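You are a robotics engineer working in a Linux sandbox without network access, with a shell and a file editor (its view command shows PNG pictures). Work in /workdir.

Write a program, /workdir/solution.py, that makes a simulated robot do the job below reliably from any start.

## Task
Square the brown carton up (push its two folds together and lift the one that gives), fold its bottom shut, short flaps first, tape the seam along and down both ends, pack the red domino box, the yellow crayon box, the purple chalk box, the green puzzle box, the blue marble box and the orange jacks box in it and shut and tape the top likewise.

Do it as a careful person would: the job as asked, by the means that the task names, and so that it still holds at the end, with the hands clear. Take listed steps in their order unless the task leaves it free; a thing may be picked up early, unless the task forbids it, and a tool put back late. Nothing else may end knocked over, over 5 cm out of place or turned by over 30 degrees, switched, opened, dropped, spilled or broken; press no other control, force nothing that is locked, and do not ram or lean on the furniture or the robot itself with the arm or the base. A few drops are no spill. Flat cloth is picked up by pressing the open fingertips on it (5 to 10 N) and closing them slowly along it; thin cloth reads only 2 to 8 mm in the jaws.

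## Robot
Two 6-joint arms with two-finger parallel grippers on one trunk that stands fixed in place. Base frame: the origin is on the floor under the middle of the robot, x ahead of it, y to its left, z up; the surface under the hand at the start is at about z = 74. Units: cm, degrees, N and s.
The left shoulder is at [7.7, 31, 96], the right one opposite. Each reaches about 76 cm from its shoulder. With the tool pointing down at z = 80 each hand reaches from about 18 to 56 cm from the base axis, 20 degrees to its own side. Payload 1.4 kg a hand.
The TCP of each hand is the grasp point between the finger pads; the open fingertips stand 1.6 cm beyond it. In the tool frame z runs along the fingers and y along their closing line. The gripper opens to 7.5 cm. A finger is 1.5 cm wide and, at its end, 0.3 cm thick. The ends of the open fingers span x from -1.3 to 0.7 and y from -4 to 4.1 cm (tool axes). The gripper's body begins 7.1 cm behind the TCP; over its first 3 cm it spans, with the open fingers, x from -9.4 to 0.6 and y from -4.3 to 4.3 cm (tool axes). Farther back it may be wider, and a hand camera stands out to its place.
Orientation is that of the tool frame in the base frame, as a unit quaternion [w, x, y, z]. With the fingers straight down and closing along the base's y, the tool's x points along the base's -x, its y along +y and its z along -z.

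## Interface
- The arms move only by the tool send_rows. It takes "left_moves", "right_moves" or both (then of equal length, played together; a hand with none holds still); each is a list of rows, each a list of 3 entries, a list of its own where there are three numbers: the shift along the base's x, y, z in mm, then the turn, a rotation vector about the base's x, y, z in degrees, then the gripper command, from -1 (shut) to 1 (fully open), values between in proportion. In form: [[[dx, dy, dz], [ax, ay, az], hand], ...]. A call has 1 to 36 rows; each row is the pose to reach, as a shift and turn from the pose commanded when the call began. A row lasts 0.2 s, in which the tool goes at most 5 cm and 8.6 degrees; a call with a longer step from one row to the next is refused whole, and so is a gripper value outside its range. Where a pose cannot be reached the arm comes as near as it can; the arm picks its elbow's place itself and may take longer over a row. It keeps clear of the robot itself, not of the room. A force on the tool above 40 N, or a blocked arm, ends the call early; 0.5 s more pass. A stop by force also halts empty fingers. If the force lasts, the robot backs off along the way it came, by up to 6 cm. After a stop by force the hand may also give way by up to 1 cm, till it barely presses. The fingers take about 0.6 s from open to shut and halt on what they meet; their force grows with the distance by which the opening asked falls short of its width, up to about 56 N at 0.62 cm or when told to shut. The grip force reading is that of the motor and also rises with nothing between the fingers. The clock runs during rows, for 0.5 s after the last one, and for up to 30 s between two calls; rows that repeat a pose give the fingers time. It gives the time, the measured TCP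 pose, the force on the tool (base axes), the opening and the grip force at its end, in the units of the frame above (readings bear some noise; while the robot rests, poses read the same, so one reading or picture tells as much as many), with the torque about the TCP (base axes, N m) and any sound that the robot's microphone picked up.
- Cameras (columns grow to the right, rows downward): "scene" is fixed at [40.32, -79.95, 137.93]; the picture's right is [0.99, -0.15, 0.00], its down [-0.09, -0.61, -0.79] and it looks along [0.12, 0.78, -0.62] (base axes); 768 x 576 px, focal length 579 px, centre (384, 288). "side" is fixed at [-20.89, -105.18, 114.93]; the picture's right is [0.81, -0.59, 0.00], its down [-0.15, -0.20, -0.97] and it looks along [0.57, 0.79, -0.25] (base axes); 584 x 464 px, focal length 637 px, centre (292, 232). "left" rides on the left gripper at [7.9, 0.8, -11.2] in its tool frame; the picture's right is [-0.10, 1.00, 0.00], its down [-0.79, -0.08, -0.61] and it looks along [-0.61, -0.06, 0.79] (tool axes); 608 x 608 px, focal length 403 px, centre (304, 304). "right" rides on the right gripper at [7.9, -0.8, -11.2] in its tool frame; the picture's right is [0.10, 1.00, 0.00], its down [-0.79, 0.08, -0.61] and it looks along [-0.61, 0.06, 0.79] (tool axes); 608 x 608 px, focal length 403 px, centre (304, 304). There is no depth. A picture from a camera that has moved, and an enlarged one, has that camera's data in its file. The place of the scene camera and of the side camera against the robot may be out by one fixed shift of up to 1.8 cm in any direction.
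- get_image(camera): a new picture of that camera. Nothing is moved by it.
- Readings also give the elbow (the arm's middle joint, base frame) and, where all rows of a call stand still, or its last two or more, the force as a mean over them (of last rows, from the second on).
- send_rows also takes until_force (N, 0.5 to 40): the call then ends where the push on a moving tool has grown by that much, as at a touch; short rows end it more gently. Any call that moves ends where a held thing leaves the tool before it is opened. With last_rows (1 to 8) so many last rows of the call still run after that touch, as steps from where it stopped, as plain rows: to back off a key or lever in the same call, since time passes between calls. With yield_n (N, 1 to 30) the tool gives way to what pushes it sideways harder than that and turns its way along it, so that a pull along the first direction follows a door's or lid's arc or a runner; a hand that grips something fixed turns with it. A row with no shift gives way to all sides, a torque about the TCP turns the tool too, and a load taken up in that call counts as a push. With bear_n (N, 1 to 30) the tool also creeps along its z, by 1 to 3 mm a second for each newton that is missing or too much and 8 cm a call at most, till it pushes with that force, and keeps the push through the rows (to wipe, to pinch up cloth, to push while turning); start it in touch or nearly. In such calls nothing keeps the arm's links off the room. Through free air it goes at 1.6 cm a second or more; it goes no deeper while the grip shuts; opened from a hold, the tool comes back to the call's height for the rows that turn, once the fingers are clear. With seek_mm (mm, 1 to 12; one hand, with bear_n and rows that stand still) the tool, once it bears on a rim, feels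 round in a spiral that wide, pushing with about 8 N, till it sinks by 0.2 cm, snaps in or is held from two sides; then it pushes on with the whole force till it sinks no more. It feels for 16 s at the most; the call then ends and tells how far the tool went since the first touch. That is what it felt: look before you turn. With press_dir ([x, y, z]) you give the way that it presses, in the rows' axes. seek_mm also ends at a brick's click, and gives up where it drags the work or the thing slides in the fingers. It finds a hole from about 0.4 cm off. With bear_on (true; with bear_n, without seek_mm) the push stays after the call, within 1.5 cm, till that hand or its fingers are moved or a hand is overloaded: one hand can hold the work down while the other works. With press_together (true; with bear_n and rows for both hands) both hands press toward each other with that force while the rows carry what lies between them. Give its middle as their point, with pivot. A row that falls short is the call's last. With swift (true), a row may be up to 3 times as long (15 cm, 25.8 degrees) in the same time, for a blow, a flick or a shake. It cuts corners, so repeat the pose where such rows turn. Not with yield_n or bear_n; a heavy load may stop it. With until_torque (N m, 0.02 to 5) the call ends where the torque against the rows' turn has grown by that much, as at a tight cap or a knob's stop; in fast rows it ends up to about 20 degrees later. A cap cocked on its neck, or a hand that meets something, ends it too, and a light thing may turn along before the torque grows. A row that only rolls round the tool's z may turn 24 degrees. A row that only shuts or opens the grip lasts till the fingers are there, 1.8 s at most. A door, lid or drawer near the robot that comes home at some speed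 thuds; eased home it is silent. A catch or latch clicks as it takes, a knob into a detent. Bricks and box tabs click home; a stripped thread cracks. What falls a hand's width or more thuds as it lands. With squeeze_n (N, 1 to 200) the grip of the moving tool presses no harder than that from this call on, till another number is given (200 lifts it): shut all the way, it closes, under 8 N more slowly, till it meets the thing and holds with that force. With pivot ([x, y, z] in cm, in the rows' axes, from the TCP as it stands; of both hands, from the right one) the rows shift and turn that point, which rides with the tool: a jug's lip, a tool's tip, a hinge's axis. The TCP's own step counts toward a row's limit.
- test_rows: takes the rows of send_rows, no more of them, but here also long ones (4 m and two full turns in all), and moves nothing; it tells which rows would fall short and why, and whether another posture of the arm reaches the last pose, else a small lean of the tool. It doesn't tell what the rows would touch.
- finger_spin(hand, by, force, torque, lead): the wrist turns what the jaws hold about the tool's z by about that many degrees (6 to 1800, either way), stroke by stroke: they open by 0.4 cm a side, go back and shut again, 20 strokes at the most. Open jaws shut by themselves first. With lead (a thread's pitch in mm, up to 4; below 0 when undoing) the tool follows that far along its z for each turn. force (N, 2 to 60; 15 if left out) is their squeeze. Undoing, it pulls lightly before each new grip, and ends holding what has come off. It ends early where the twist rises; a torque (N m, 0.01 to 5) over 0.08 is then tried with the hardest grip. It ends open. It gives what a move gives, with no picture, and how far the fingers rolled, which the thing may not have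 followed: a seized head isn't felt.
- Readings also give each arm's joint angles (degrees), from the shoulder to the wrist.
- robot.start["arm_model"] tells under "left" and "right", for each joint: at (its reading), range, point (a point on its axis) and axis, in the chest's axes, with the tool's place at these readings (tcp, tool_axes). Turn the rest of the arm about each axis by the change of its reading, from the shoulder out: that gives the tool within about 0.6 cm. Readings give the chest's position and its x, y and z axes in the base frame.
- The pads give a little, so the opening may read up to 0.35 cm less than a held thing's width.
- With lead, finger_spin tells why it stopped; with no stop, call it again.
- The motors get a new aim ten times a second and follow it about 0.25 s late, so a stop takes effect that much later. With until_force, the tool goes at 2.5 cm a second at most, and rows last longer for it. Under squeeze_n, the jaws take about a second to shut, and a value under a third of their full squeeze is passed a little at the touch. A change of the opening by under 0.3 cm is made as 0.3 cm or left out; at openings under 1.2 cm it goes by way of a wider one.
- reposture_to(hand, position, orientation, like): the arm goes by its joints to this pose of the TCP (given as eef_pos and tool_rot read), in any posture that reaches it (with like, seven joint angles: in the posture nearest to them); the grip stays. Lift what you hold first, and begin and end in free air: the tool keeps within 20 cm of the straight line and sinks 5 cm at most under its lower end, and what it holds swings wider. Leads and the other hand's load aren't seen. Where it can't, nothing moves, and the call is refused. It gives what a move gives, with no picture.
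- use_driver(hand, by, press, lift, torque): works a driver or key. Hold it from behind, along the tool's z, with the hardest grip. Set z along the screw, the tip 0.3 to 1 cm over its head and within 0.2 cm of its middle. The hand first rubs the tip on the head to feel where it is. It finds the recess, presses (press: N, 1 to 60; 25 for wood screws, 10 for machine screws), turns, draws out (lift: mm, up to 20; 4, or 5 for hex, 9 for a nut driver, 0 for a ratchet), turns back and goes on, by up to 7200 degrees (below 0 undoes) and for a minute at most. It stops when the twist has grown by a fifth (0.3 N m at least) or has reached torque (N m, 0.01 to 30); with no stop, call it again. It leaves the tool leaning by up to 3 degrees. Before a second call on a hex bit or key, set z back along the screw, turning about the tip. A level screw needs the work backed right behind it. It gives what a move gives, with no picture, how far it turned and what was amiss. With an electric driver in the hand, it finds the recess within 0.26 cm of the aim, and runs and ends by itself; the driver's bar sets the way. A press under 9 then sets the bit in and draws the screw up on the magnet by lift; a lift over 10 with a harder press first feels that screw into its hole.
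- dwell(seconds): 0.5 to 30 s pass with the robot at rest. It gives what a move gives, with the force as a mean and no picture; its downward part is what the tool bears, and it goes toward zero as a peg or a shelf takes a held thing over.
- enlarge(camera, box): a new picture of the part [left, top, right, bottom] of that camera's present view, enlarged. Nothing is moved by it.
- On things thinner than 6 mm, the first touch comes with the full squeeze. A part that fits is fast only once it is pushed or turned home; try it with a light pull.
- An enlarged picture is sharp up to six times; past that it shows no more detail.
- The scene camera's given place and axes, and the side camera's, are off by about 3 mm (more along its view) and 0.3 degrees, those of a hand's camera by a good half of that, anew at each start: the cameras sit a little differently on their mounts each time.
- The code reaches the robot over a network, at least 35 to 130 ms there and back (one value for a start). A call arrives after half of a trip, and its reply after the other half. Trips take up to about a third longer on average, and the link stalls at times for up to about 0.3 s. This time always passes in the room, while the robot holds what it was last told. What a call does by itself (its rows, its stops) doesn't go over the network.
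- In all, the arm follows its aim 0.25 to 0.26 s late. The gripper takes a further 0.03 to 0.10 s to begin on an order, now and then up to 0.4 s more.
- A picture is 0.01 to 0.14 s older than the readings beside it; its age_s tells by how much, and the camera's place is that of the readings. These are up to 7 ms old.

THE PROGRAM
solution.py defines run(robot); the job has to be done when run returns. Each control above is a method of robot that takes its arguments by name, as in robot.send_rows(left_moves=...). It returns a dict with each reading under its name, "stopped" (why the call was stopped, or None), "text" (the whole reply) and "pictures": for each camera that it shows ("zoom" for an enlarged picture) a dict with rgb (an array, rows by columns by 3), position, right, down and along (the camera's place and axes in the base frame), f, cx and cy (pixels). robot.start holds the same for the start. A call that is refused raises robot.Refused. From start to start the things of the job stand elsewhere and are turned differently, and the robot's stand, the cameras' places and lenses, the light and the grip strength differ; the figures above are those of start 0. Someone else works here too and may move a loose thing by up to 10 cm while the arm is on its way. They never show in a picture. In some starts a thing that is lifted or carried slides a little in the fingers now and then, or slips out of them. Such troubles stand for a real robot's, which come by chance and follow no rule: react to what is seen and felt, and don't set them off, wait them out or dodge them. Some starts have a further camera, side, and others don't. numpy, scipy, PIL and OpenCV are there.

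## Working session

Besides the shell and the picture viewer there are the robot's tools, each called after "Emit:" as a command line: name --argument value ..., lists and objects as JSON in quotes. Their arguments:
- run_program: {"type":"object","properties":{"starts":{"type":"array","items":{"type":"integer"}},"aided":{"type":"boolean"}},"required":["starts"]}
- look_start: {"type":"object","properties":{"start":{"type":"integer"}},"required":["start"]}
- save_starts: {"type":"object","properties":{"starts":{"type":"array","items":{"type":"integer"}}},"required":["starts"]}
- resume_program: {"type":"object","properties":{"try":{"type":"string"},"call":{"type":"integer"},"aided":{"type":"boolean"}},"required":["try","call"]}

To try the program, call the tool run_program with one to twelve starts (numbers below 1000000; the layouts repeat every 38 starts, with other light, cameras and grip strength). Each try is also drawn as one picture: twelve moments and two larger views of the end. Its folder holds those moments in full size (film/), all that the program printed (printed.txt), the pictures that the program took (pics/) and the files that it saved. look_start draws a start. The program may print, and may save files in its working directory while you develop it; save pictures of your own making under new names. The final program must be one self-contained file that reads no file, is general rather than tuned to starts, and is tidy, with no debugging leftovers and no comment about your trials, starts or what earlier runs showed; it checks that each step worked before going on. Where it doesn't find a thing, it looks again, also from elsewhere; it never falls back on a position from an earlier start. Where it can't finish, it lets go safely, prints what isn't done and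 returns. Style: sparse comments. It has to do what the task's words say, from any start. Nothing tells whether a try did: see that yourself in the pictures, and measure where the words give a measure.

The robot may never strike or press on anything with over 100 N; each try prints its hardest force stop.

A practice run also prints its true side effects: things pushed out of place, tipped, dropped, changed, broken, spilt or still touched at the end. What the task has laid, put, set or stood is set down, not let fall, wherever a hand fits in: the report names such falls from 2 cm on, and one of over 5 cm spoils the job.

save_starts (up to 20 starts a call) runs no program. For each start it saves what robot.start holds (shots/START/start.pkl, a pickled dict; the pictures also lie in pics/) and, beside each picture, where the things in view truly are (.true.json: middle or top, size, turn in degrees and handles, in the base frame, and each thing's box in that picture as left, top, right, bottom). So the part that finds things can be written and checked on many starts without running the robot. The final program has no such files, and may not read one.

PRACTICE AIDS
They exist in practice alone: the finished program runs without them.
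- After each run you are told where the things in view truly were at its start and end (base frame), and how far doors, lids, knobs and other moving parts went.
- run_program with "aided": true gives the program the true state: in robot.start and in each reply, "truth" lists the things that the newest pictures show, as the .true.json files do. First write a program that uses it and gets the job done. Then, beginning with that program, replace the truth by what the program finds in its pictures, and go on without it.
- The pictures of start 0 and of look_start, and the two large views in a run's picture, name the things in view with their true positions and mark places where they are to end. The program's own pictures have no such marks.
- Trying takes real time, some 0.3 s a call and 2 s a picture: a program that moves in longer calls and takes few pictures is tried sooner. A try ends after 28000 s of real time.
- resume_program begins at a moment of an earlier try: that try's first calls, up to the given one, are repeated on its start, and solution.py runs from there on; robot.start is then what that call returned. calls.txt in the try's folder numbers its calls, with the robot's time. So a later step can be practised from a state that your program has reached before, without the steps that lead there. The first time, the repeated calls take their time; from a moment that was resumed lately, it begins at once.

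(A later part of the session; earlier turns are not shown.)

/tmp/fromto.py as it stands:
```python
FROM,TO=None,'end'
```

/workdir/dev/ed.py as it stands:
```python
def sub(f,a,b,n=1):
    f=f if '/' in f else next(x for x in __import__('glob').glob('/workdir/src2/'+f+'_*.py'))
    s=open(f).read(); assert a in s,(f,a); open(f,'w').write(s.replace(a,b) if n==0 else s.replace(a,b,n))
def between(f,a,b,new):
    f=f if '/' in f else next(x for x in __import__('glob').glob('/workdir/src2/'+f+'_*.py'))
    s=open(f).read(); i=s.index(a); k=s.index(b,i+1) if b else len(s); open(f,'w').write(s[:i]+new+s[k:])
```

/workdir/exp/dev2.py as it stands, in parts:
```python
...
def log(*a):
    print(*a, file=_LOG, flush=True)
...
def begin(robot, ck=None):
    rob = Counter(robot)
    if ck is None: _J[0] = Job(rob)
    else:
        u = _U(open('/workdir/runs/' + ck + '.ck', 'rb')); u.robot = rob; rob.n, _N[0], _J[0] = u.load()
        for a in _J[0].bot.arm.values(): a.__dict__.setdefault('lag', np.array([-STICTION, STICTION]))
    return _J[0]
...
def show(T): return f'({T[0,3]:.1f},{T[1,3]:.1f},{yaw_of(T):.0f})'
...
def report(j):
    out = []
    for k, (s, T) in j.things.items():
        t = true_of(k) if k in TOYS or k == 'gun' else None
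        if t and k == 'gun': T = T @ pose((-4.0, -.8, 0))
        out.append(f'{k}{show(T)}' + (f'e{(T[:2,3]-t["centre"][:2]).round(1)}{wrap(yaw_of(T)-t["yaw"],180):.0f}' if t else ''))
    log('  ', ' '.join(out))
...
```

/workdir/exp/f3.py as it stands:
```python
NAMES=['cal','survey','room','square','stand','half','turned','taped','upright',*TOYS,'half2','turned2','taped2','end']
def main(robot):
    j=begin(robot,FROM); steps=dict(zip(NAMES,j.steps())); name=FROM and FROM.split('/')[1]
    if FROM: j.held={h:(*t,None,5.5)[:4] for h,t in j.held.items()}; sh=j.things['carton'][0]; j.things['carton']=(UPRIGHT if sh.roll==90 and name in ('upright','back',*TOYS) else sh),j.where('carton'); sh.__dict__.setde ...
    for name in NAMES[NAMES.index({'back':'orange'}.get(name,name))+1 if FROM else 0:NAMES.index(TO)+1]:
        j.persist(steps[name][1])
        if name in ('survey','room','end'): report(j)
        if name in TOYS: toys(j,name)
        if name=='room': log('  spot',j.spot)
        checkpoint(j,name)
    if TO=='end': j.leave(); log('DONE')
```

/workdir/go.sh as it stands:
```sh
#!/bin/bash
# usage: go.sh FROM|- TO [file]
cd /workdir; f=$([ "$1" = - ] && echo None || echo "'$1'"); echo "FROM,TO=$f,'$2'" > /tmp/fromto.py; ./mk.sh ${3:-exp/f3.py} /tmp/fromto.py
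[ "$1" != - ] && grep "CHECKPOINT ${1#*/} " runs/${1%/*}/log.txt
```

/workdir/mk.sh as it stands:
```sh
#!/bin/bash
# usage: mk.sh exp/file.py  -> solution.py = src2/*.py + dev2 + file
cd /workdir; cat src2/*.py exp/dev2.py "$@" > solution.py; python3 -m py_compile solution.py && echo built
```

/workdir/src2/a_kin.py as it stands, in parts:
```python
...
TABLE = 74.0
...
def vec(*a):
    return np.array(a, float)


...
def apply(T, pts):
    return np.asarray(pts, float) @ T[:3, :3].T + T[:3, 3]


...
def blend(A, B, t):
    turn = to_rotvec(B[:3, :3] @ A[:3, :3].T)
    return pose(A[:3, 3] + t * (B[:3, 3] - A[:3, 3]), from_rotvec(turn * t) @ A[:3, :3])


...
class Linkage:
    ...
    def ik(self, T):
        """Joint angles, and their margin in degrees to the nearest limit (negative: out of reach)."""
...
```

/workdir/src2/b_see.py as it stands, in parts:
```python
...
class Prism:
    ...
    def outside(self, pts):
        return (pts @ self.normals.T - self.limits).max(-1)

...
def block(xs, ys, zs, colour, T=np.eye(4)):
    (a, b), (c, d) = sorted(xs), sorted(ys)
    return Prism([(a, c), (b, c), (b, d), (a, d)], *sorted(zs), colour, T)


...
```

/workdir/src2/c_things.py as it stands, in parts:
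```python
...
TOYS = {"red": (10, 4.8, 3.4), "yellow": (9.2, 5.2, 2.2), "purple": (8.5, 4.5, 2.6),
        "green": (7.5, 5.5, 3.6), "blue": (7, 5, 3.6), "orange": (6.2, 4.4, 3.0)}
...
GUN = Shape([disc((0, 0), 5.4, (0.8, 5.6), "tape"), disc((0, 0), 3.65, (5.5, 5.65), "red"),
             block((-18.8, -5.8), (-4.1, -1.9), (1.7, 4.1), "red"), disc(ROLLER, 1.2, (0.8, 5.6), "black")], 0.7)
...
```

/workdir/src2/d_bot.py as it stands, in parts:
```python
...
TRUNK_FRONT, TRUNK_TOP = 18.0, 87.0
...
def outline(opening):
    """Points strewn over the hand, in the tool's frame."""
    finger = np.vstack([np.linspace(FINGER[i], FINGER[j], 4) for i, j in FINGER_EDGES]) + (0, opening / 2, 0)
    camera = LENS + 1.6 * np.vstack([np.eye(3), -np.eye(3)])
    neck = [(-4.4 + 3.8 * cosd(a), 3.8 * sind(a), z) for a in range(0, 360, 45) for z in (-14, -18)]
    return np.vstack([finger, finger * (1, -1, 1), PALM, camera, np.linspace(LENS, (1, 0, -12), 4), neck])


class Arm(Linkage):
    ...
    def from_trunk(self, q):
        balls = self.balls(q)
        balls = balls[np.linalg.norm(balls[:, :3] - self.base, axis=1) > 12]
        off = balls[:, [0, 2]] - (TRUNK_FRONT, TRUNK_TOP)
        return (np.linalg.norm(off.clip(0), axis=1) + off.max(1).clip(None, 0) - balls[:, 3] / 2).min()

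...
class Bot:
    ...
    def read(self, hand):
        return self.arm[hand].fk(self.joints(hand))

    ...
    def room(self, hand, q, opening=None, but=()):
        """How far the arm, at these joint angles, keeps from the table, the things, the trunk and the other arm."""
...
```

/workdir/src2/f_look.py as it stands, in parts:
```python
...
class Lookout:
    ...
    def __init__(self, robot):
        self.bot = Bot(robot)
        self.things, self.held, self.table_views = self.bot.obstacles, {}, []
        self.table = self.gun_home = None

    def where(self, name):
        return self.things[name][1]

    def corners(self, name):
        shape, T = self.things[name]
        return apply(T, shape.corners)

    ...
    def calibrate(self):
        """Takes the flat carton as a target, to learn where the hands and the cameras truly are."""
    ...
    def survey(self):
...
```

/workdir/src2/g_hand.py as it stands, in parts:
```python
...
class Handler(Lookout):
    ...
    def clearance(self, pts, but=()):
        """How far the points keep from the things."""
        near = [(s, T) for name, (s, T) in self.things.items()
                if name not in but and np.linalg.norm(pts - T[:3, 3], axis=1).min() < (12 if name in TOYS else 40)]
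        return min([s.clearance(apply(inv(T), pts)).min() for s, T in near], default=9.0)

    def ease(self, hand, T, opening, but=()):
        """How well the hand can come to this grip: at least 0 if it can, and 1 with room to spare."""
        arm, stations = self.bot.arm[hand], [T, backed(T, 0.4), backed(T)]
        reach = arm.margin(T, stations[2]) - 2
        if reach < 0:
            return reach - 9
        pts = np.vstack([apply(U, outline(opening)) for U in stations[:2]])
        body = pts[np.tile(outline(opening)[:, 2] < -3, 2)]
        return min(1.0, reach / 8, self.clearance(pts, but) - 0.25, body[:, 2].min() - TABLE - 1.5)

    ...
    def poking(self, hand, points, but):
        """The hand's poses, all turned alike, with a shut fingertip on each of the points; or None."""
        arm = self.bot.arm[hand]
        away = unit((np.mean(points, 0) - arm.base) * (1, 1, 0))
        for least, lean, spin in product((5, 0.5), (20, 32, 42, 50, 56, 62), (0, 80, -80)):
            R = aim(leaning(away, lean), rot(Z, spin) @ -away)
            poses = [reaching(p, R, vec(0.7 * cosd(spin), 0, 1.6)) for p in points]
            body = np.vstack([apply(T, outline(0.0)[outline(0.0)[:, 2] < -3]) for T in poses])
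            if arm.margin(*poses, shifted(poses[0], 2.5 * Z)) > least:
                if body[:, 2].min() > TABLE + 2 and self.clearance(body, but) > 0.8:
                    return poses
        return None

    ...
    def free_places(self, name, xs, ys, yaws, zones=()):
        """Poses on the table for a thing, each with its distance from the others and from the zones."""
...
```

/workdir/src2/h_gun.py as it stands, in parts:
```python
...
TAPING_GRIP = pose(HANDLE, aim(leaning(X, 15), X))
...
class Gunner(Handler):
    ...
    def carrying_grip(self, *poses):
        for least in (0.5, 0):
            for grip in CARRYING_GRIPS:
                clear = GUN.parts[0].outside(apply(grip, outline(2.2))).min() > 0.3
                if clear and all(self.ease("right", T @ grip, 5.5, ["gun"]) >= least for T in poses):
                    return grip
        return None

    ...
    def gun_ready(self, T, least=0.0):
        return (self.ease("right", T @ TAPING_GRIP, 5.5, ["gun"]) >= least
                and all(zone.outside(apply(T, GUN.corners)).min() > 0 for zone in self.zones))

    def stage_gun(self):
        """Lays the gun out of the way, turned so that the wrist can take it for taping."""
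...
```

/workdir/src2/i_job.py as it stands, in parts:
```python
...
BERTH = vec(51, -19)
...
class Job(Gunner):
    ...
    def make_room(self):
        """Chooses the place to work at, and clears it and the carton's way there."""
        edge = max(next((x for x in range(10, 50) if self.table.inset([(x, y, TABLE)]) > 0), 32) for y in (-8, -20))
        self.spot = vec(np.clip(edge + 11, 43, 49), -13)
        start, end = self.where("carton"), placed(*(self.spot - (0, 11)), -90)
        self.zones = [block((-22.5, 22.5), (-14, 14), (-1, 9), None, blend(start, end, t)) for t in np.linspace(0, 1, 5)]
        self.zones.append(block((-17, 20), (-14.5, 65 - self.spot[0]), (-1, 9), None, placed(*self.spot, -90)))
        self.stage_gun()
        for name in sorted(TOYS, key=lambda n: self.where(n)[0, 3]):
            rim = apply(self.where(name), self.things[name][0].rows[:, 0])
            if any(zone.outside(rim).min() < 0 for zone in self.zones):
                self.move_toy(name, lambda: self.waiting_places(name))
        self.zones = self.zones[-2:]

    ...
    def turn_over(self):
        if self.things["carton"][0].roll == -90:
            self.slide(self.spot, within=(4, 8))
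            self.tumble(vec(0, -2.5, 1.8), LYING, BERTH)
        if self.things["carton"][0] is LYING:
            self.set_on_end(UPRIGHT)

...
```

```bash
cd /workdir && cat /tmp/dry.out | awk '/^[0-9]+:/{printf "\n%s %s ",$1,($0 ~ /\{.+\}/)?substr($0,index($0,"{")):""; next}{gsub(/  !! /,""); printf "| %s ",substr($0,1,130)}' | cut -c1-330; grep -L spot /tmp/dry/*/log.txt
```

```text
0: {'tumble:1848': 18, 'tumble:1851': 17} 
1: {'tumble:1848': 18, 'tumble:1851': 17} 
2: {'tumble:1848': 18, 'tumble:1851': 17} 
3: {'tumble:1848': 18, 'tumble:1851': 17} | ROOM take:1213 left -0.9 | ROOM take:1215 left -3.1 | ROOM take:1223 left -0.0 | ROOM release:1234 left -0.7 | ROOM release:1236 left -0.7 | ROOM release:1238 left -0.7 | ROOM release:1239 left -0.7 | ROOM take:1215 right -0.6 
4: {'tumble:1848': 18, 'tumble:1851': 17} | ROOM take:1213 right -0.3 | ROOM take:1215 right -0.6 | ROOM take:1223 right -0.5 
5: {'tumble:1848': 18, 'tumble:1851': 17} | ROOM drag:1327 left -0.0 
6: {'tumble:1848': 18, 'tumble:1851': 17} 
7: {'tumble:1848': 18, 'tumble:1851': 17} 
8: {'tumble:1848': 18, 'tumble:1851': 17} 
9: {'tumble:1848': 18, 'tumble:1851': 17} 
10: {'tumble:1848': 18, 'tumble:1851': 17} | ROOM release:1236 left -0.2 | ROOM release:1238 left -0.2 | ROOM release:1239 left -0.2 | ROOM release:1236 left -0.6 | ROOM release:1238 left -0.6 | ROOM release:1239 left -0.6 | ROOM take:1215 right -3.3 | ROOM take:1215 left -0.6 
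11: {'tumble:1848': 18, 'tumble:1851': 17} | ROOM take:1215 right -0.3 | ROOM take:1213 right -0.4 | ROOM take:1215 right -0.7 | ROOM release:1234 right -0.3 | ROOM release:1236 right -0.3 | ROOM release:1238 right -0.3 | ROOM release:1239 right -0.3 
12:  | FAIL make_room:1713>stage_gun:1566 there is no place within reach for the tape gun | ABORT Failure('there is no place within reach for the tape gun') [('main', 2417), ('persist', 2216), ('make_room', 1713), ('stage_ 
13: {'tumble:1848': 18, 'tumble:1851': 17} 
14: {'tumble:1848': 18, 'tumble:1851': 17} 
15: {'tumble:1848': 18, 'tumble:1851': 17} 
16: {'tumble:1848': 18, 'tumble:1851': 17} | ROOM drag:1325 left -1.7 | ROOM drag:1327 left -1.7 
17: {'tumble:1848': 18, 'tumble:1851': 17} | ROOM drag:1327 left -0.3 
18: {'tumble:1848': 18, 'tumble:1851': 17} 
19: {'tumble:1848': 18, 'tumble:1851': 17} | ROOM take:1213 left -0.1 | ROOM take:1215 left -1.2 | ROOM release:1236 left -0.2 | ROOM release:1238 left -0.2 | ROOM release:1239 left -0.2 | ROOM take:1215 right -3.3 
20: {'tumble:1848': 18, 'tumble:1851': 17} 
21: {'tumble:1848': 18, 'tumble:1851': 17} 
22: {'tumble:1848': 18, 'tumble:1851': 17} 
23: {'tumble:1848': 18, 'tumble:1851': 17} | ROOM drag:1327 left -0.2 
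24: {'tumble:1848': 18, 'tumble:1851': 17} | ROOM drag:1327 left -0.2 
25: {'tumble:1848': 18, 'tumble:1851': 17} 
26:  | FAIL make_room:1713>stage_gun:1566 there is no place within reach for the tape gun | ABORT Failure('there is no place within reach for the tape gun') [('main', 2417), ('persist', 2216), ('make_room', 1713), ('stage_ 
27: {'tumble:1848': 18, 'tumble:1851': 17} | ROOM take:1213 right -0.8 | ROOM take:1215 right -1.1 | ROOM take:1215 right -1.2 
28: {'tumble:1848': 18, 'tumble:1851': 17} | ROOM drag:1327 left -0.2 
29: {'tumble:1848': 18, 'tumble:1851': 17} | ROOM put:1249 left -1.4 | ROOM release:1234 left -3.2 | ROOM release:1236 left -3.2 | ROOM release:1238 left -3.2 | ROOM release:1239 left -3.2 | ROOM take:1203 right -0.3 | ROOM take:1213 right -1.3 | ROOM take:1215 right -2.4 
30: {'tumble:1848': 18, 'tumble:1851': 17} 
31:  | FAIL make_room:1713>stage_gun:1566 there is no place within reach for the tape gun | ABORT Failure('there is no place within reach for the tape gun') [('main', 2417), ('persist', 2216), ('make_room', 1713), ('stage_ 
32: {'tumble:1848': 18, 'tumble:1851': 17} | ROOM put:1251 left -1.5 
33: {'tumble:1848': 18, 'tumble:1851': 17} | ROOM drag:1327 left -0.3 
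34: {'tumble:1848': 18, 'tumble:1851': 17} | ROOM take:1213 right -0.3 | ROOM take:1215 right -0.6 | ROOM take:1223 right -0.5 
35: {'tumble:1848': 18, 'tumble:1851': 17} | ROOM put:1249 left -4.2 | ROOM release:1234 left -4.2 | ROOM release:1236 left -4.2 | ROOM release:1238 left -4.2 | ROOM release:1239 left -4.2 | ROOM put:1251 left -1.6 | ROOM take:1213 right -0.3 | ROOM take:1215 right -0.6 | ROOM take:1223 right -0.5 
36:  | FAIL make_room:1713>stage_gun:1566 there is no place within reach for the tape gun | ABORT Failure('there is no place within reach for the tape gun') [('main', 2417), ('persist', 2216), ('make_room', 1713), ('stage_ 
37: {'tumble:1848': 18, 'tumble:1851': 17} 
/tmp/dry/12/log.txt
/tmp/dry/26/log.txt
/tmp/dry/31/log.txt
/tmp/dry/36/log.txt
```

```bash
cd /workdir && cat > /tmp/e.py <<'EOF'
exec(open('/workdir/dev/ed.py').read())
sub('i','''LYING, BERTH)''','''LYING, self.spot + (4, -6))''')
sub('g','''        return min(1.0, reach / 8, self.clearance(pts, but) - 0.25, body[:, 2].min() - TABLE - 1.5)''',
'''        ease = min(1.0, reach / 8, self.clearance(pts, but) - 0.25, body[:, 2].min() - TABLE - 1.5)
        return ease if pts[:, 0].min() > TRUNK_FRONT + 5 else min(ease, arm.from_trunk(arm.ik(T)[0]) - 0.7)''')
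sub('g','''                if body[:, 2].min() > TABLE + 2 and self.clearance(body, but) > 0.8:''','''                trunk = min(arm.from_trunk(arm.ik(T)[0]) for T in poses)
                if body[:, 2].min() > TABLE + 2 and self.clearance(body, but) > 0.8 and trunk > 1:''')
EOF
python3 /tmp/e.py; cat > exp/x1.py <<'EOF'
def main(robot):
    j=begin(robot,None); j.calibrate(); j.survey(); report(j)
    try: j.make_room()
    except Failure:
        now=j.where('gun'); log('spot',j.spot,j.table.outline.corners[:len(j.table.outline.corners)//2,:2].round().tolist())
        P=j.free_places("gun", np.arange(32, 66, 3), np.arange(-76, -44, 3), (10, 22, 35, -110, -125), j.zones); log(len(P), len(j.free_places("gun", np.arange(32, 66, 3), np.arange(-76, -44, 3), (10, 22, 35, -110, -125))), j.carrying_grip(now) is not None)
        for r,T in P[::max(1,len(P)//8)]: log(round(r,1),show(T),round(j.ease("right", T @ TAPING_GRIP, 5.5, ["gun"]),1),j.carrying_grip(now,T) is not None)
EOF
./go.sh - end exp/x1.py; python3 dev/dry.py 12,26,36 -f -v | cut -c1-330
```

```text
built
12: 2s calls 8 rows 54 pics 5 tests 0 
   carton(48.6,-34.2,-67) sign(69.7,-27.8,2) gun(56.2,-63.1,1) red(62.2,-11.6,58) yellow(55.6,4.1,-93) purple(46.5,-4.8,-59) green(37.2,0.6,-80) blue(52.3,17.7,62) orange(69.5,12.1,55)
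  !! FAIL make_room:1715>stage_gun:1568 there is no place within reach for the tape gun
spot [ 45. -13.] [[94.0, 38.0], [93.0, 39.0], [36.0, 39.0], [35.0, 38.0], [34.0, 35.0], [34.0, 24.0], [34.0, -78.0], [35.0, -80.0], [47.0, -85.0], [84.0, -86.0], [93.0, -85.0], [94.0, -84.0]]
68 281 True
5.5 (53.0,-73.0,-125) -64.8 False
6.7 (56.0,-73.0,-125) -81.1 False
6.4 (56.0,-64.0,35) -54.4 False
10.3 (59.0,-67.0,10) -27.8 True
4.8 (59.0,-61.0,35) -51.6 False
11.5 (62.0,-67.0,10) -39.0 True
6.0 (62.0,-61.0,35) -63.3 False
15.5 (65.0,-70.0,22) -88.1 False
9.5 (65.0,-64.0,35) -88.4 False
26: 2s calls 10 rows 74 pics 5 tests 0 
   carton(54.1,-31.6,-83) sign(85.6,-29.8,-1) gun(71.2,-64.6,-0) red(46.6,6.1,5) yellow(56.3,2.8,-93) purple(45.8,-0.9,2) green(64.4,23.0,52) blue(53.9,13.6,-14) orange(65.1,-4.5,50)
  !! FAIL make_room:1715>stage_gun:1568 there is no place within reach for the tape gun
spot [ 49. -13.] [[94.0, 20.0], [92.0, 22.0], [82.0, 34.0], [78.0, 37.0], [42.0, 34.0], [38.0, 28.0], [38.0, -74.0], [46.0, -84.0], [48.0, -85.0], [93.0, -85.0], [94.0, -84.0]]
47 202 True
6.2 (56.0,-73.0,-125) -81.1 False
9.6 (59.0,-76.0,-125) -104.5 False
8.9 (59.0,-64.0,10) -16.4 True
6.0 (59.0,-61.0,35) -51.6 False
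15.3 (62.0,-70.0,22) -77.0 False
9.3 (62.0,-64.0,22) -49.5 False
10.4 (65.0,-76.0,-125) -137.2 False
15.6 (65.0,-70.0,10) -63.9 False
12.7 (65.0,-67.0,35) -101.6 False
6.7 (65.0,-61.0,22) -48.7 False
36: 2s calls 10 rows 73 pics 5 tests 0 
   carton(47.7,-33.8,-66) sign(81.7,-23.8,-2) gun(66.8,-58.6,-1) red(41.6,11.4,-14) yellow(48.8,-1.6,-42) purple(71.3,-13.3,-4) green(56.4,12.1,67) blue(59.3,-9.6,6) orange(74.2,7.8,28)
  !! FAIL make_room:1715>stage_gun:1568 there is no place within reach for the tape gun
spot [ 45. -13.] [[94.0, 38.0], [93.0, 39.0], [35.0, 39.0], [34.0, 38.0], [34.0, -76.0], [34.0, -77.0], [36.0, -80.0], [38.0, -80.0], [48.0, -85.0], [93.0, -85.0], [94.0, -84.0]]
71 275 True
6.3 (53.0,-73.0,-125) -64.8 False
4.8 (56.0,-70.0,-125) -74.6 False
16.5 (59.0,-73.0,10) -56.4 False
11.1 (59.0,-67.0,35) -79.3 False
17.8 (62.0,-73.0,10) -66.7 False
12.3 (62.0,-67.0,35) -90.2 False
13.6 (65.0,-76.0,-125) -137.2 False
8.1 (65.0,-70.0,-125) -125.0 False
4.2 (65.0,-64.0,-125) -115.5 False
```

```bash
cd /workdir && cat > /tmp/e.py <<'EOF'
exec(open('/workdir/dev/ed.py').read())
sub('i','''        self.zones = [block((-22.5, 22.5), (-14, 14), (-1, 9), None, blend(start, end, t)) for t in np.linspace(0, 1, 5)]
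''','''        self.zones = [block((-20, 20 + 2.5 * t), (-13.5, 13.5), (-1, 9), None, blend(start, end, t))
                      for t in np.linspace(0, 1, 5)]
''')
sub('i','''        self.stage_gun()
        for name in sorted(TOYS, key=lambda n: self.where(n)[0, 3]):
            rim = apply(self.where(name), self.things[name][0].rows[:, 0])
            if any(zone.outside(rim).min() < 0 for zone in self.zones):
''','''        if self.in_the_way(*self.things["gun"]):
            self.stage_gun()
        for name in sorted(TOYS, key=lambda n: self.where(n)[0, 3]):
            if self.in_the_way(*self.things[name]):
''')
sub('h','''        return (self.ease("right", T @ TAPING_GRIP, 5.5, ["gun"]) >= least
                and all(zone.outside(apply(T, GUN.corners)).min() > 0 for zone in self.zones))''','''        return self.ease("right", T @ TAPING_GRIP, 5.5, ["gun"]) >= least and not self.in_the_way(GUN, T)''')
sub('g','''    def ease(self''','''    def in_the_way(self, shape, T):
        """Whether a thing at this pose lies where the carton needs room."""
        return any(zone.outside(apply(T, shape.rows[:, 0])).min() < 0 for zone in self.zones)

    def ease(self''')
sub('f','''self.things, self.held, self.table_views = self.bot.obstacles, {}, []''','''self.things, self.held, self.table_views, self.zones = self.bot.obstacles, {}, [], []''')
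EOF
python3 /tmp/e.py; ./go.sh - end; cat > dry.sh <<'EOF'
#!/bin/bash
cd /workdir; python3 dev/dry.py "$@" 2>&1 | cut -c1-210 | awk '/^[0-9]+:/{printf "\n%s %s ",$1,($0 ~ /\{.+\}/)?substr($0,index($0,"{")):""; next}{gsub(/  !! /,""); printf "| %s ",substr($0,1,130)}' | cut -c1-330; echo
EOF
chmod +x dry.sh; ./dry.sh 12,26,36,3,10,19,29,35 -f -e
```

```text
built

12: {'tumble:1854': 14} | ROOM drag:1333 right -0.1 | ROOM drag:1333 left -0.2 
26: {'fold_far_flap:1995': 14, 'tumble:1854': 23, 'tumble:1855': 16, 'tumble:1856': 18, 'tumble:1857': 22} 
36: {'tumble:1854': 14} | ROOM drag:1333 left -0.3 
3:  | ROOM take:1220 left -0.1 
10:  
19:  | ROOM take:1218 left -0.1 | ROOM take:1220 left -1.2 
29:  | ROOM take:1218 left -0.1 | ROOM take:1220 left -1.2 
35:  
```

```bash
cd /workdir && cat > /tmp/e.py <<'EOF'
exec(open('/workdir/dev/ed.py').read())
sub('i','''LYING, self.spot + (4, -6))''','''LYING, vec(47, -19))''')
EOF
python3 /tmp/e.py; ./go.sh - end; cat l.sh; cat > s.sh <<'EOF'
#!/bin/bash
# summary of runs: s.sh 083 084 ...
cd /workdir; for n in "$@"; do for d in runs/${n}_*; do echo "== $d: $(grep CHECKPOINT $d/log.txt | tail -1)"; awk '/CHECKPOINT/{c=$2; next} /!! (FAIL|REACH)|ABORT|DONE|TOY|  tape /{print "  [" c "]" substr($0,1,175)}' $d/log.txt | grep -v "${EX:-zzzz}"; done; done
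EOF
chmod +x s.sh
```

```text
built
#!/bin/bash
cd /workdir; d=$(ls -d runs/* | tail -1); for f in ${d%%_*}_*/log.txt; do echo $f; grep -v "${1:-^$}" $f | cut -c1-230; done
```

Emit:
run_program --starts '[1,2,4,8]' --aided true

```text
start 1: the program ran to its end; ended at 453 s after 272 calls; force stops 0; side effects: none; picture: runs/083_start1/film.png
truly, at the start (base frame, cm): brown carton middle [47.9, -14.0, 74.2], turned -74.0 degrees; red domino box middle [34.4, 3.5, 75.7], turned -158.0 degrees; brown carton inside top [44.1, -15.1, 81.8], turned -74.0 degrees; yellow crayon box middle [45.2, 7.4, 75.1], turned 91.0 degrees; purple chalk box middle [55.9, 6.6, 75.3], turned 82.0 degrees; green puzzle box middle [64.9, 20.5, 75.8], turned 129.0 degrees; blue marble box middle [43.5, 23.9, 75.8], turned 42.0 degrees; orange jacks box middle [68.6, 4.9, 75.5], turned 124.0 degrees; brown carton left bottom flap middle [39.3, -12.8, 74.8], turned to 0.0 degrees (shut 90.0, open 0.0); brown carton front bottom flap middle [39.8, -16.3, 74.2], turned to 0.0 degrees (shut 90.0, open 0.0); brown carton back bottom flap middle [43.9, -30.7, 75.1], turned to 0.0 degrees (shut 90.0, open 0.0); brown carton left wall middle [47.0, -10.7, 74.8], turned to 2.0 degrees (shut 90.0, open 0.0); brown carton right bottom flap middle [45.2, -34.0, 74.4], turned to -0.0 degrees (shut 90.0, open 0.0); brown carton back wall middle [52.0, -28.5, 75.1], turned to 178.0 degrees (shut 90.0, open 0.0); brown carton left top flap middle [54.6, -8.5, 74.8], turned to 0.0 degrees (shut 90.0, open 0.0); brown carton right wall middle [52.9, -31.9, 74.4], turned to 2.0 degrees (shut 90.0, open 0.0)
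truly, at the end (base frame, cm): brown carton middle [50.6, -15.2, 74.2], turned -88.0 degrees; red domino box middle [36.9, 32.0, 75.7], turned -159.0 degrees; brown carton inside top [46.6, -15.3, 81.8], turned -88.0 degrees; yellow crayon box middle [36.4, 11.4, 75.1], turned 160.0 degrees; purple chalk box middle [55.1, 31.6, 75.3], turned 160.0 degrees; green puzzle box middle [64.9, 20.5, 75.8], turned 129.0 degrees; blue marble box middle [43.5, 23.9, 75.8], turned 42.0 degrees; orange jacks box middle [68.6, 4.9, 75.5], turned 124.0 degrees; brown carton back bottom flap middle [42.4, -21.6, 88.2], turned to 0.0 degrees (shut 90.0, open 0.0); brown carton left wall middle [50.4, -7.1, 81.3], turned to 65.6 degrees (shut 90.0, open 0.0); brown carton left bottom flap middle [42.4, -7.4, 81.3], turned to 0.4 degrees (shut 90.0, open 0.0); brown carton back wall middle [50.8, -21.4, 88.2], turned to 114.4 degrees (shut 90.0, open 0.0); brown carton left top flap middle [58.4, -6.9, 81.3], turned to -0.0 degrees (shut 90.0, open 0.0); brown carton right bottom flap middle [43.0, -29.7, 81.1], turned to -0.0 degrees (shut 90.0, open 0.0); brown carton back top flap middle [59.1, -21.1, 88.2], turned to -0.0 degrees (shut 90.0, open 0.0); brown carton right wall middle [51.0, -29.5, 81.1], turned to 65.6 degrees (shut 90.0, open 0.0)
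truly, parts that move: brown carton left bottom flap turns from 90 (shut) to 0 (open) degrees: 0 at the start, 0 to 0.4 on the way, 0.4 at the end; brown carton front bottom flap turns from 90 (shut) to 0 (open) degrees: 0 at the start, 0 to 0 on the way, 0 at the end; brown carton back bottom flap turns from 90 (shut) to 0 (open) degrees: 0 at the start, 0 to 0 on the way, 0 at the end; brown carton left wall turns from 90 (shut) to 0 (open) degrees: 2 at the start, 2 to 135 on the way, 65.6 at the end; brown carton right bottom flap turns from 90 (shut) to 0 (open) degrees: -0 at the start, -0 to -0 on the way, -0 at the end; brown carton back wall turns from 90 (shut) to 0 (open) degrees: 178 at the start, 61 to 178 on the way, 114.4 at the end; brown carton left top flap turns from 90 (shut) to 0 (open) degrees: 0 at the start, 0 to 0 on the way, -0 at the end; brown carton right wall turns from 90 (shut) to 0 (open) degrees: 2 at the start, 2 to 135 on the way, 65.6 at the end

start 2: the program ran to its end; ended at 484 s after 284 calls; force stops 0; side effects: none; picture: runs/083_start2/film.png
truly, at the start (base frame, cm): brown carton middle [41.1, -21.8, 74.2], turned -95.0 degrees; red domino box middle [41.6, -0.5, 75.7], turned 95.0 degrees; brown carton inside top [37.2, -21.5, 81.8], turned -95.0 degrees; yellow crayon box middle [52.9, 3.2, 75.1], turned 50.0 degrees; purple chalk box middle [67.1, 3.2, 75.3], turned -80.0 degrees; green puzzle box middle [61.6, 22.6, 75.8], turned 129.0 degrees; blue marble box middle [41.0, 19.8, 75.8], turned -176.0 degrees; orange jacks box middle [72.7, 14.0, 75.5], turned -168.0 degrees; brown carton left bottom flap middle [33.4, -17.6, 74.8], turned to 0.0 degrees (shut 90.0, open 0.0); brown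 carton front bottom flap middle [32.8, -21.1, 74.2], turned to 0.0 degrees (shut 90.0, open 0.0); brown carton left wall middle [41.4, -18.3, 74.8], turned to 2.0 degrees (shut 90.0, open 0.0); brown carton back bottom flap middle [31.5, -36.0, 75.1], turned to 0.0 degrees (shut 90.0, open 0.0); brown carton back wall middle [39.8, -36.8, 75.1], turned to 178.0 degrees (shut 90.0, open 0.0); brown carton left top flap middle [49.4, -19.0, 74.8], turned to 0.0 degrees (shut 90.0, open 0.0); brown carton front top flap middle [49.5, -22.5, 74.2], turned to 0.0 degrees (shut 90.0, open 0.0); brown carton right bottom flap middle [31.6, -39.6, 74.4], turned to -0.0 degrees (shut 90.0, open 0.0)
truly, at the end (base frame, cm): brown carton middle [49.5, -15.0, 74.2], turned -88.0 degrees; red domino box middle [45.4, 10.9, 75.7], turned -160.0 degrees; brown carton inside top [45.6, -15.1, 81.8], turned -88.0 degrees; yellow crayon box middle [51.3, 22.7, 75.1], turned -60.0 degrees; purple chalk box middle [41.1, 28.2, 75.3], turned -26.0 degrees; green puzzle box middle [61.6, 22.6, 75.8], turned 129.0 degrees; blue marble box middle [41.0, 19.8, 75.8], turned -176.0 degrees; orange jacks box middle [72.7, 14.0, 75.5], turned -168.0 degrees; brown carton back bottom flap middle [41.3, -21.9, 87.9], turned to 0.3 degrees (shut 90.0, open 0.0); brown carton left bottom flap middle [41.3, -7.4, 81.1], turned to 0.4 degrees (shut 90.0, open 0.0); brown carton back wall middle [49.7, -21.7, 88.0], turned to 116.6 degrees (shut 90.0, open 0.0); brown carton left wall middle [49.3, -7.2, 81.2], turned to 63.4 degrees (shut 90.0, open 0.0); brown carton right bottom flap middle [41.9, -29.7, 81.0], turned to 0.1 degrees (shut 90.0, open 0.0); brown carton left top flap middle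 [57.3, -7.0, 81.2], turned to 0.3 degrees (shut 90.0, open 0.0); brown carton right wall middle [49.9, -29.5, 81.0], turned to 63.4 degrees (shut 90.0, open 0.0); brown carton front bottom flap middle [41.2, -15.2, 74.2], turned to 0.0 degrees (shut 90.0, open 0.0)
truly, parts that move: brown carton left bottom flap turns from 90 (shut) to 0 (open) degrees: 0 at the start, 0 to 0.4 on the way, 0.4 at the end; brown carton front bottom flap turns from 90 (shut) to 0 (open) degrees: 0 at the start, 0 to 0 on the way, 0 at the end; brown carton left wall turns from 90 (shut) to 0 (open) degrees: 2 at the start, 2 to 135 on the way, 63.4 at the end; brown carton back bottom flap turns from 90 (shut) to 0 (open) degrees: 0 at the start, 0 to 0.3 on the way, 0.3 at the end; brown carton back wall turns from 90 (shut) to 0 (open) degrees: 178 at the start, 55.6 to 178 on the way, 116.6 at the end; brown carton left top flap turns from 90 (shut) to 0 (open) degrees: 0 at the start, 0 to 0.3 on the way, 0.3 at the end; brown carton front top flap turns from 90 (shut) to 0 (open) degrees: 0 at the start, 0 to 0 on the way, 0 at the end; brown carton right bottom flap turns from 90 (shut) to 0 (open) degrees: -0 at the start, -0 to 0.1 on the way, 0.1 at the end

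start 4: the program ran to its end; ended at 494 s after 298 calls; force stops 0; side effects: post carton is still touched; post carton back is still touched; post carton left is still touched; picture: runs/083_start4/film.png
truly, at the start (base frame, cm): brown carton middle [45.7, -23.6, 74.2], turned -68.0 degrees; red domino box middle [50.9, -1.4, 75.7], turned 10.0 degrees; brown carton inside top [42.0, -25.0, 81.8], turned -68.0 degrees; yellow crayon box middle [57.6, 18.8, 75.1], turned -171.0 degrees; purple chalk box middle [33.6, -0.4, 75.3], turned 127.0 degrees; green puzzle box middle [45.2, 10.8, 75.8], turned 75.0 degrees; blue marble box middle [34.8, 20.5, 75.8], turned 56.0 degrees; orange jacks box middle [66.2, 1.5, 75.5], turned 79.0 degrees; brown carton left bottom flap middle [37.0, -23.3, 74.8], turned to 0.0 degrees (shut 90.0, open 0.0); brown carton front bottom flap middle [37.9, -26.7, 74.2], turned to 0.0 degrees (shut 90.0, open 0.0); brown carton left wall middle [44.4, -20.3, 74.8], turned to 2.0 degrees (shut 90.0, open 0.0); pink gift tray middle [45.0, 57.8, 76.5], turned -90.0 degrees; brown carton back bottom flap middle [43.5, -40.6, 75.1], turned to 0.0 degrees (shut 90.0, open 0.0); brown carton back wall middle [51.3, -37.5, 75.1], turned to 178.0 degrees (shut 90.0, open 0.0); brown carton left top flap middle [51.8, -17.3, 74.8], turned to 0.0 degrees (shut 90.0, open 0.0); brown carton front top flap middle [53.5, -20.5, 74.2], turned to 0.0 degrees (shut 90.0, open 0.0)
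truly, at the end (base frame, cm): brown carton middle [44.4, -14.7, 79.1], turned -92.0 degrees; red domino box middle [61.1, 10.8, 75.7], turned 20.0 degrees; brown carton inside top [40.5, -11.1, 86.0], turned -92.0 degrees; yellow crayon box middle [57.6, 18.8, 75.1], turned -171.0 degrees; purple chalk box middle [31.2, 7.8, 75.3], turned -159.0 degrees; green puzzle box middle [44.7, 9.9, 75.8], turned 77.0 degrees; blue marble box middle [34.8, 20.5, 75.8], turned 56.0 degrees; orange jacks box middle [48.7, 18.7, 75.5], turned 99.0 degrees; brown carton right wall middle [43.7, -31.2, 87.5], turned to 2.0 degrees (shut 90.0, open 0.0); brown carton left wall middle [44.5, -11.2, 78.2], turned to 2.0 degrees (shut 90.0, open 0.0); brown carton left top flap middle [52.5, -11.6, 78.2], turned to 0.4 degrees (shut 90.0, open 0.0); brown carton right top flap middle [51.7, -31.5, 87.5], turned to -0.0 degrees (shut 90.0, open 0.0); brown carton back wall middle [43.8, -27.7, 86.5], turned to 178.0 degrees (shut 90.0, open 0.0); brown carton right bottom flap middle [35.7, -30.8, 87.5], turned to -0.0 degrees (shut 90.0, open 0.0); brown carton left bottom flap middle [36.5, -10.9, 78.2], turned to 0.4 degrees (shut 90.0, open 0.0); brown carton back top flap middle [52.2, -28.1, 86.5], turned to 0.4 degrees (shut 90.0, open 0.0)
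truly, parts that move: brown carton left bottom flap turns from 90 (shut) to 0 (open) degrees: 0 at the start, -0.6 to 0.4 on the way, 0.4 at the end; brown carton front bottom flap turns from 90 (shut) to 0 (open) degrees: 0 at the start, 0 to 0.3 on the way, -0 at the end; brown carton left wall turns from 90 (shut) to 0 (open) degrees: 2 at the start, 2 to 2 on the way, 2 at the end; brown carton back bottom flap turns from 90 (shut) to 0 (open) degrees: 0 at the start, -0.1 to 0.4 on the way, 0.4 at the end; brown carton back wall turns from 90 (shut) to 0 (open) degrees: 178 at the start, 178 to 178 on the way, 178 at the end; brown carton left top flap turns from 90 (shut) to 0 (open) degrees: 0 at the start, 0 to 0.4 on the way, 0.4 at the end; brown carton front top flap turns from 90 (shut) to 0 (open) degrees: 0 at the start, 0 to 0.2 on the way, 0 at the end; brown carton right bottom flap turns from 90 (shut) to 0 (open) degrees: -0 at the start, -0 to 0.3 on the way, -0 at the end

start 8: the program ran to its end; ended at 382 s after 236 calls; force stops 0; side effects: none; picture: runs/083_start8/film.png
truly, at the start (base frame, cm): brown carton middle [43.2, -19.4, 74.2], turned -92.0 degrees; red domino box middle [41.5, 15.8, 75.7], turned -13.0 degrees; brown carton inside top [39.2, -19.3, 81.8], turned -92.0 degrees; yellow crayon box middle [42.1, 4.5, 75.1], turned 111.0 degrees; purple chalk box middle [69.0, 16.5, 75.3], turned -173.0 degrees; green puzzle box middle [57.2, 28.9, 75.8], turned 40.0 degrees; blue marble box middle [37.2, 27.4, 75.8], turned -57.0 degrees; orange jacks box middle [59.5, 2.6, 75.5], turned -144.0 degrees; brown carton left bottom flap middle [35.3, -15.7, 74.8], turned to 0.0 degrees (shut 90.0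, open 0.0); brown carton front bottom flap middle [34.8, -19.1, 74.2], turned to 0.0 degrees (shut 90.0, open 0.0); brown carton left wall middle [43.3, -15.9, 74.8], turned to 2.0 degrees (shut 90.0, open 0.0); brown carton back bottom flap middle [34.3, -34.1, 75.1], turned to 0.0 degrees (shut 90.0, open 0.0); brown carton back wall middle [42.7, -34.4, 75.1], turned to 178.0 degrees (shut 90.0, open 0.0); brown carton left top flap middle [51.3, -16.2, 74.8], turned to 0.0 degrees (shut 90.0, open 0.0); brown carton front top flap middle [51.6, -19.7, 74.2], turned to 0.0 degrees (shut 90.0, open 0.0); brown carton right bottom flap middle [34.6, -37.7, 74.4], turned to -0.0 degrees (shut 90.0, open 0.0)
truly, at the end (base frame, cm): brown carton middle [50.3, -15.3, 74.2], turned -88.0 degrees; red domino box middle [41.5, 15.8, 75.7], turned -13.0 degrees; yellow crayon box middle [54.8, 13.9, 75.1], turned -90.0 degrees; purple chalk box middle [69.0, 16.5, 75.3], turned -173.0 degrees; green puzzle box middle [57.2, 28.9, 75.8], turned 40.0 degrees; blue marble box middle [37.2, 27.4, 75.8], turned -57.0 degrees; orange jacks box middle [35.7, 7.7, 75.5], turned 160.0 degrees; brown carton back bottom flap middle [42.1, -21.8, 88.2], turned to 0.0 degrees (shut 90.0, open 0.0); brown carton left bottom flap middle [42.0, -7.6, 81.3], turned to 0.4 degrees (shut 90.0, open 0.0); brown carton back wall middle [50.5, -21.5, 88.2], turned to 114.4 degrees (shut 90.0, open 0.0); brown carton left wall middle [50.0, -7.2, 81.3], turned to 65.6 degrees (shut 90.0, open 0.0); brown carton right bottom flap middle [42.8, -29.9, 81.1], turned to -0.0 degrees (shut 90.0, open 0.0); brown carton left top flap middle [58.0, -6.9, 81.3], turned to -0.0 degrees (shut 90.0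, open 0.0); brown carton right wall middle [50.8, -29.6, 81.1], turned to 65.6 degrees (shut 90.0, open 0.0); brown carton front bottom flap middle [41.9, -15.6, 74.2], turned to 0.0 degrees (shut 90.0, open 0.0); brown carton back top flap middle [58.9, -21.2, 88.2], turned to -0.0 degrees (shut 90.0, open 0.0)
truly, parts that move: brown carton left bottom flap turns from 90 (shut) to 0 (open) degrees: 0 at the start, 0 to 0.4 on the way, 0.4 at the end; brown carton front bottom flap turns from 90 (shut) to 0 (open) degrees: 0 at the start, 0 to 0 on the way, 0 at the end; brown carton left wall turns from 90 (shut) to 0 (open) degrees: 2 at the start, 2 to 135 on the way, 65.6 at the end; brown carton back bottom flap turns from 90 (shut) to 0 (open) degrees: 0 at the start, 0 to 0 on the way, 0 at the end; brown carton back wall turns from 90 (shut) to 0 (open) degrees: 178 at the start, 51.8 to 178 on the way, 114.4 at the end; brown carton left top flap turns from 90 (shut) to 0 (open) degrees: 0 at the start, 0 to 0 on the way, -0 at the end; brown carton front top flap turns from 90 (shut) to 0 (open) degrees: 0 at the start, 0 to 0.1 on the way, 0.1 at the end; brown carton right bottom flap turns from 90 (shut) to 0 (open) degrees: -0 at the start, -0 to -0 on the way, -0 at the end
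```

```bash
cd /workdir; ./s.sh 083 084 085 086
```

```text
== runs/083_start1: CHECKPOINT square call 204 t 351.1 real 270
  [square]  !! FAIL clamp:1496>see_carton:1094 the carton is not to be seen as it should be
  [square]  !! FAIL recover:2213>see_carton:1094 the carton is not to be seen as it should be
  [square]  !! FAIL recover:2213>see_carton:1094 the carton is not to be seen as it should be
  [square]  !! FAIL recover:2213>see_carton:1094 the carton is not to be seen as it should be
  [square]ABORT Failure('the carton is not to be seen as it should be') [('main', 2423), ('persist', 2221), ('recover', 2213), ('_seen', 2350), ('see_carton', 1094), ('expect', 38)]
== runs/083_start2: CHECKPOINT square call 217 t 365.2 real 284
  [room]  !! FAIL square:1763>raise_fold:1805 the fold does not rise
  [square]  !! FAIL clamp:1496>see_carton:1094 the carton is not to be seen as it should be
  [square]  !! FAIL recover:2213>see_carton:1094 the carton is not to be seen as it should be
  [square]  !! FAIL recover:2213>see_carton:1094 the carton is not to be seen as it should be
  [square]  !! FAIL recover:2213>see_carton:1094 the carton is not to be seen as it should be
  [square]ABORT Failure('the carton is not to be seen as it should be') [('main', 2423), ('persist', 2221), ('recover', 2213), ('_seen', 2350), ('see_carton', 1094), ('expect', 38)]
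== runs/083_start4: CHECKPOINT room call 138 t 230.0 real 170
  [room]  !! FAIL approach:1397>travel:838 row 8 (row 8: the arm would meet the other arm; short by 3.2 cm and 2.0 degrees)
  [room]  !! FAIL square:1763>raise_fold:1805 the fold does not rise
  [room]  !! FAIL square:1763>raise_fold:1805 the fold does not rise
  [room]  !! FAIL square:1763>raise_fold:1805 the fold does not rise
  [room]ABORT Failure('the fold does not rise') [('main', 2423), ('persist', 2222), ('square', 1763), ('raise_fold', 1805), ('expect', 38)]
== runs/083_start8: CHECKPOINT square call 171 t 289.5 real 231
  [square]  !! FAIL clamp:1496>see_carton:1094 the carton is not to be seen as it should be
  [square]  !! FAIL recover:2213>see_carton:1094 the carton is not to be seen as it should be
  [square]  !! FAIL recover:2213>see_carton:1094 the carton is not to be seen as it should be
  [square]  !! FAIL recover:2213>see_carton:1094 the carton is not to be seen as it should be
  [square]ABORT Failure('the carton is not to be seen as it should be') [('main', 2423), ('persist', 2221), ('recover', 2213), ('_seen', 2350), ('see_carton', 1094), ('expect', 38)]
== runs/084_*: 
== runs/085_*: 
== runs/086_*: grep: runs/084_*/log.txt: No such file or directory
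awk: fatal: cannot open file `runs/084_*/log.txt' for reading: No such file or directory
grep: runs/085_*/log.txt: No such file or directory
awk: fatal: cannot open file `runs/085_*/log.txt' for reading: No such file or directory
grep: runs/086_*/log.txt: No such file or directory
awk: fatal: cannot open file `runs/086_*/log.txt' for reading: No such file or directory
```

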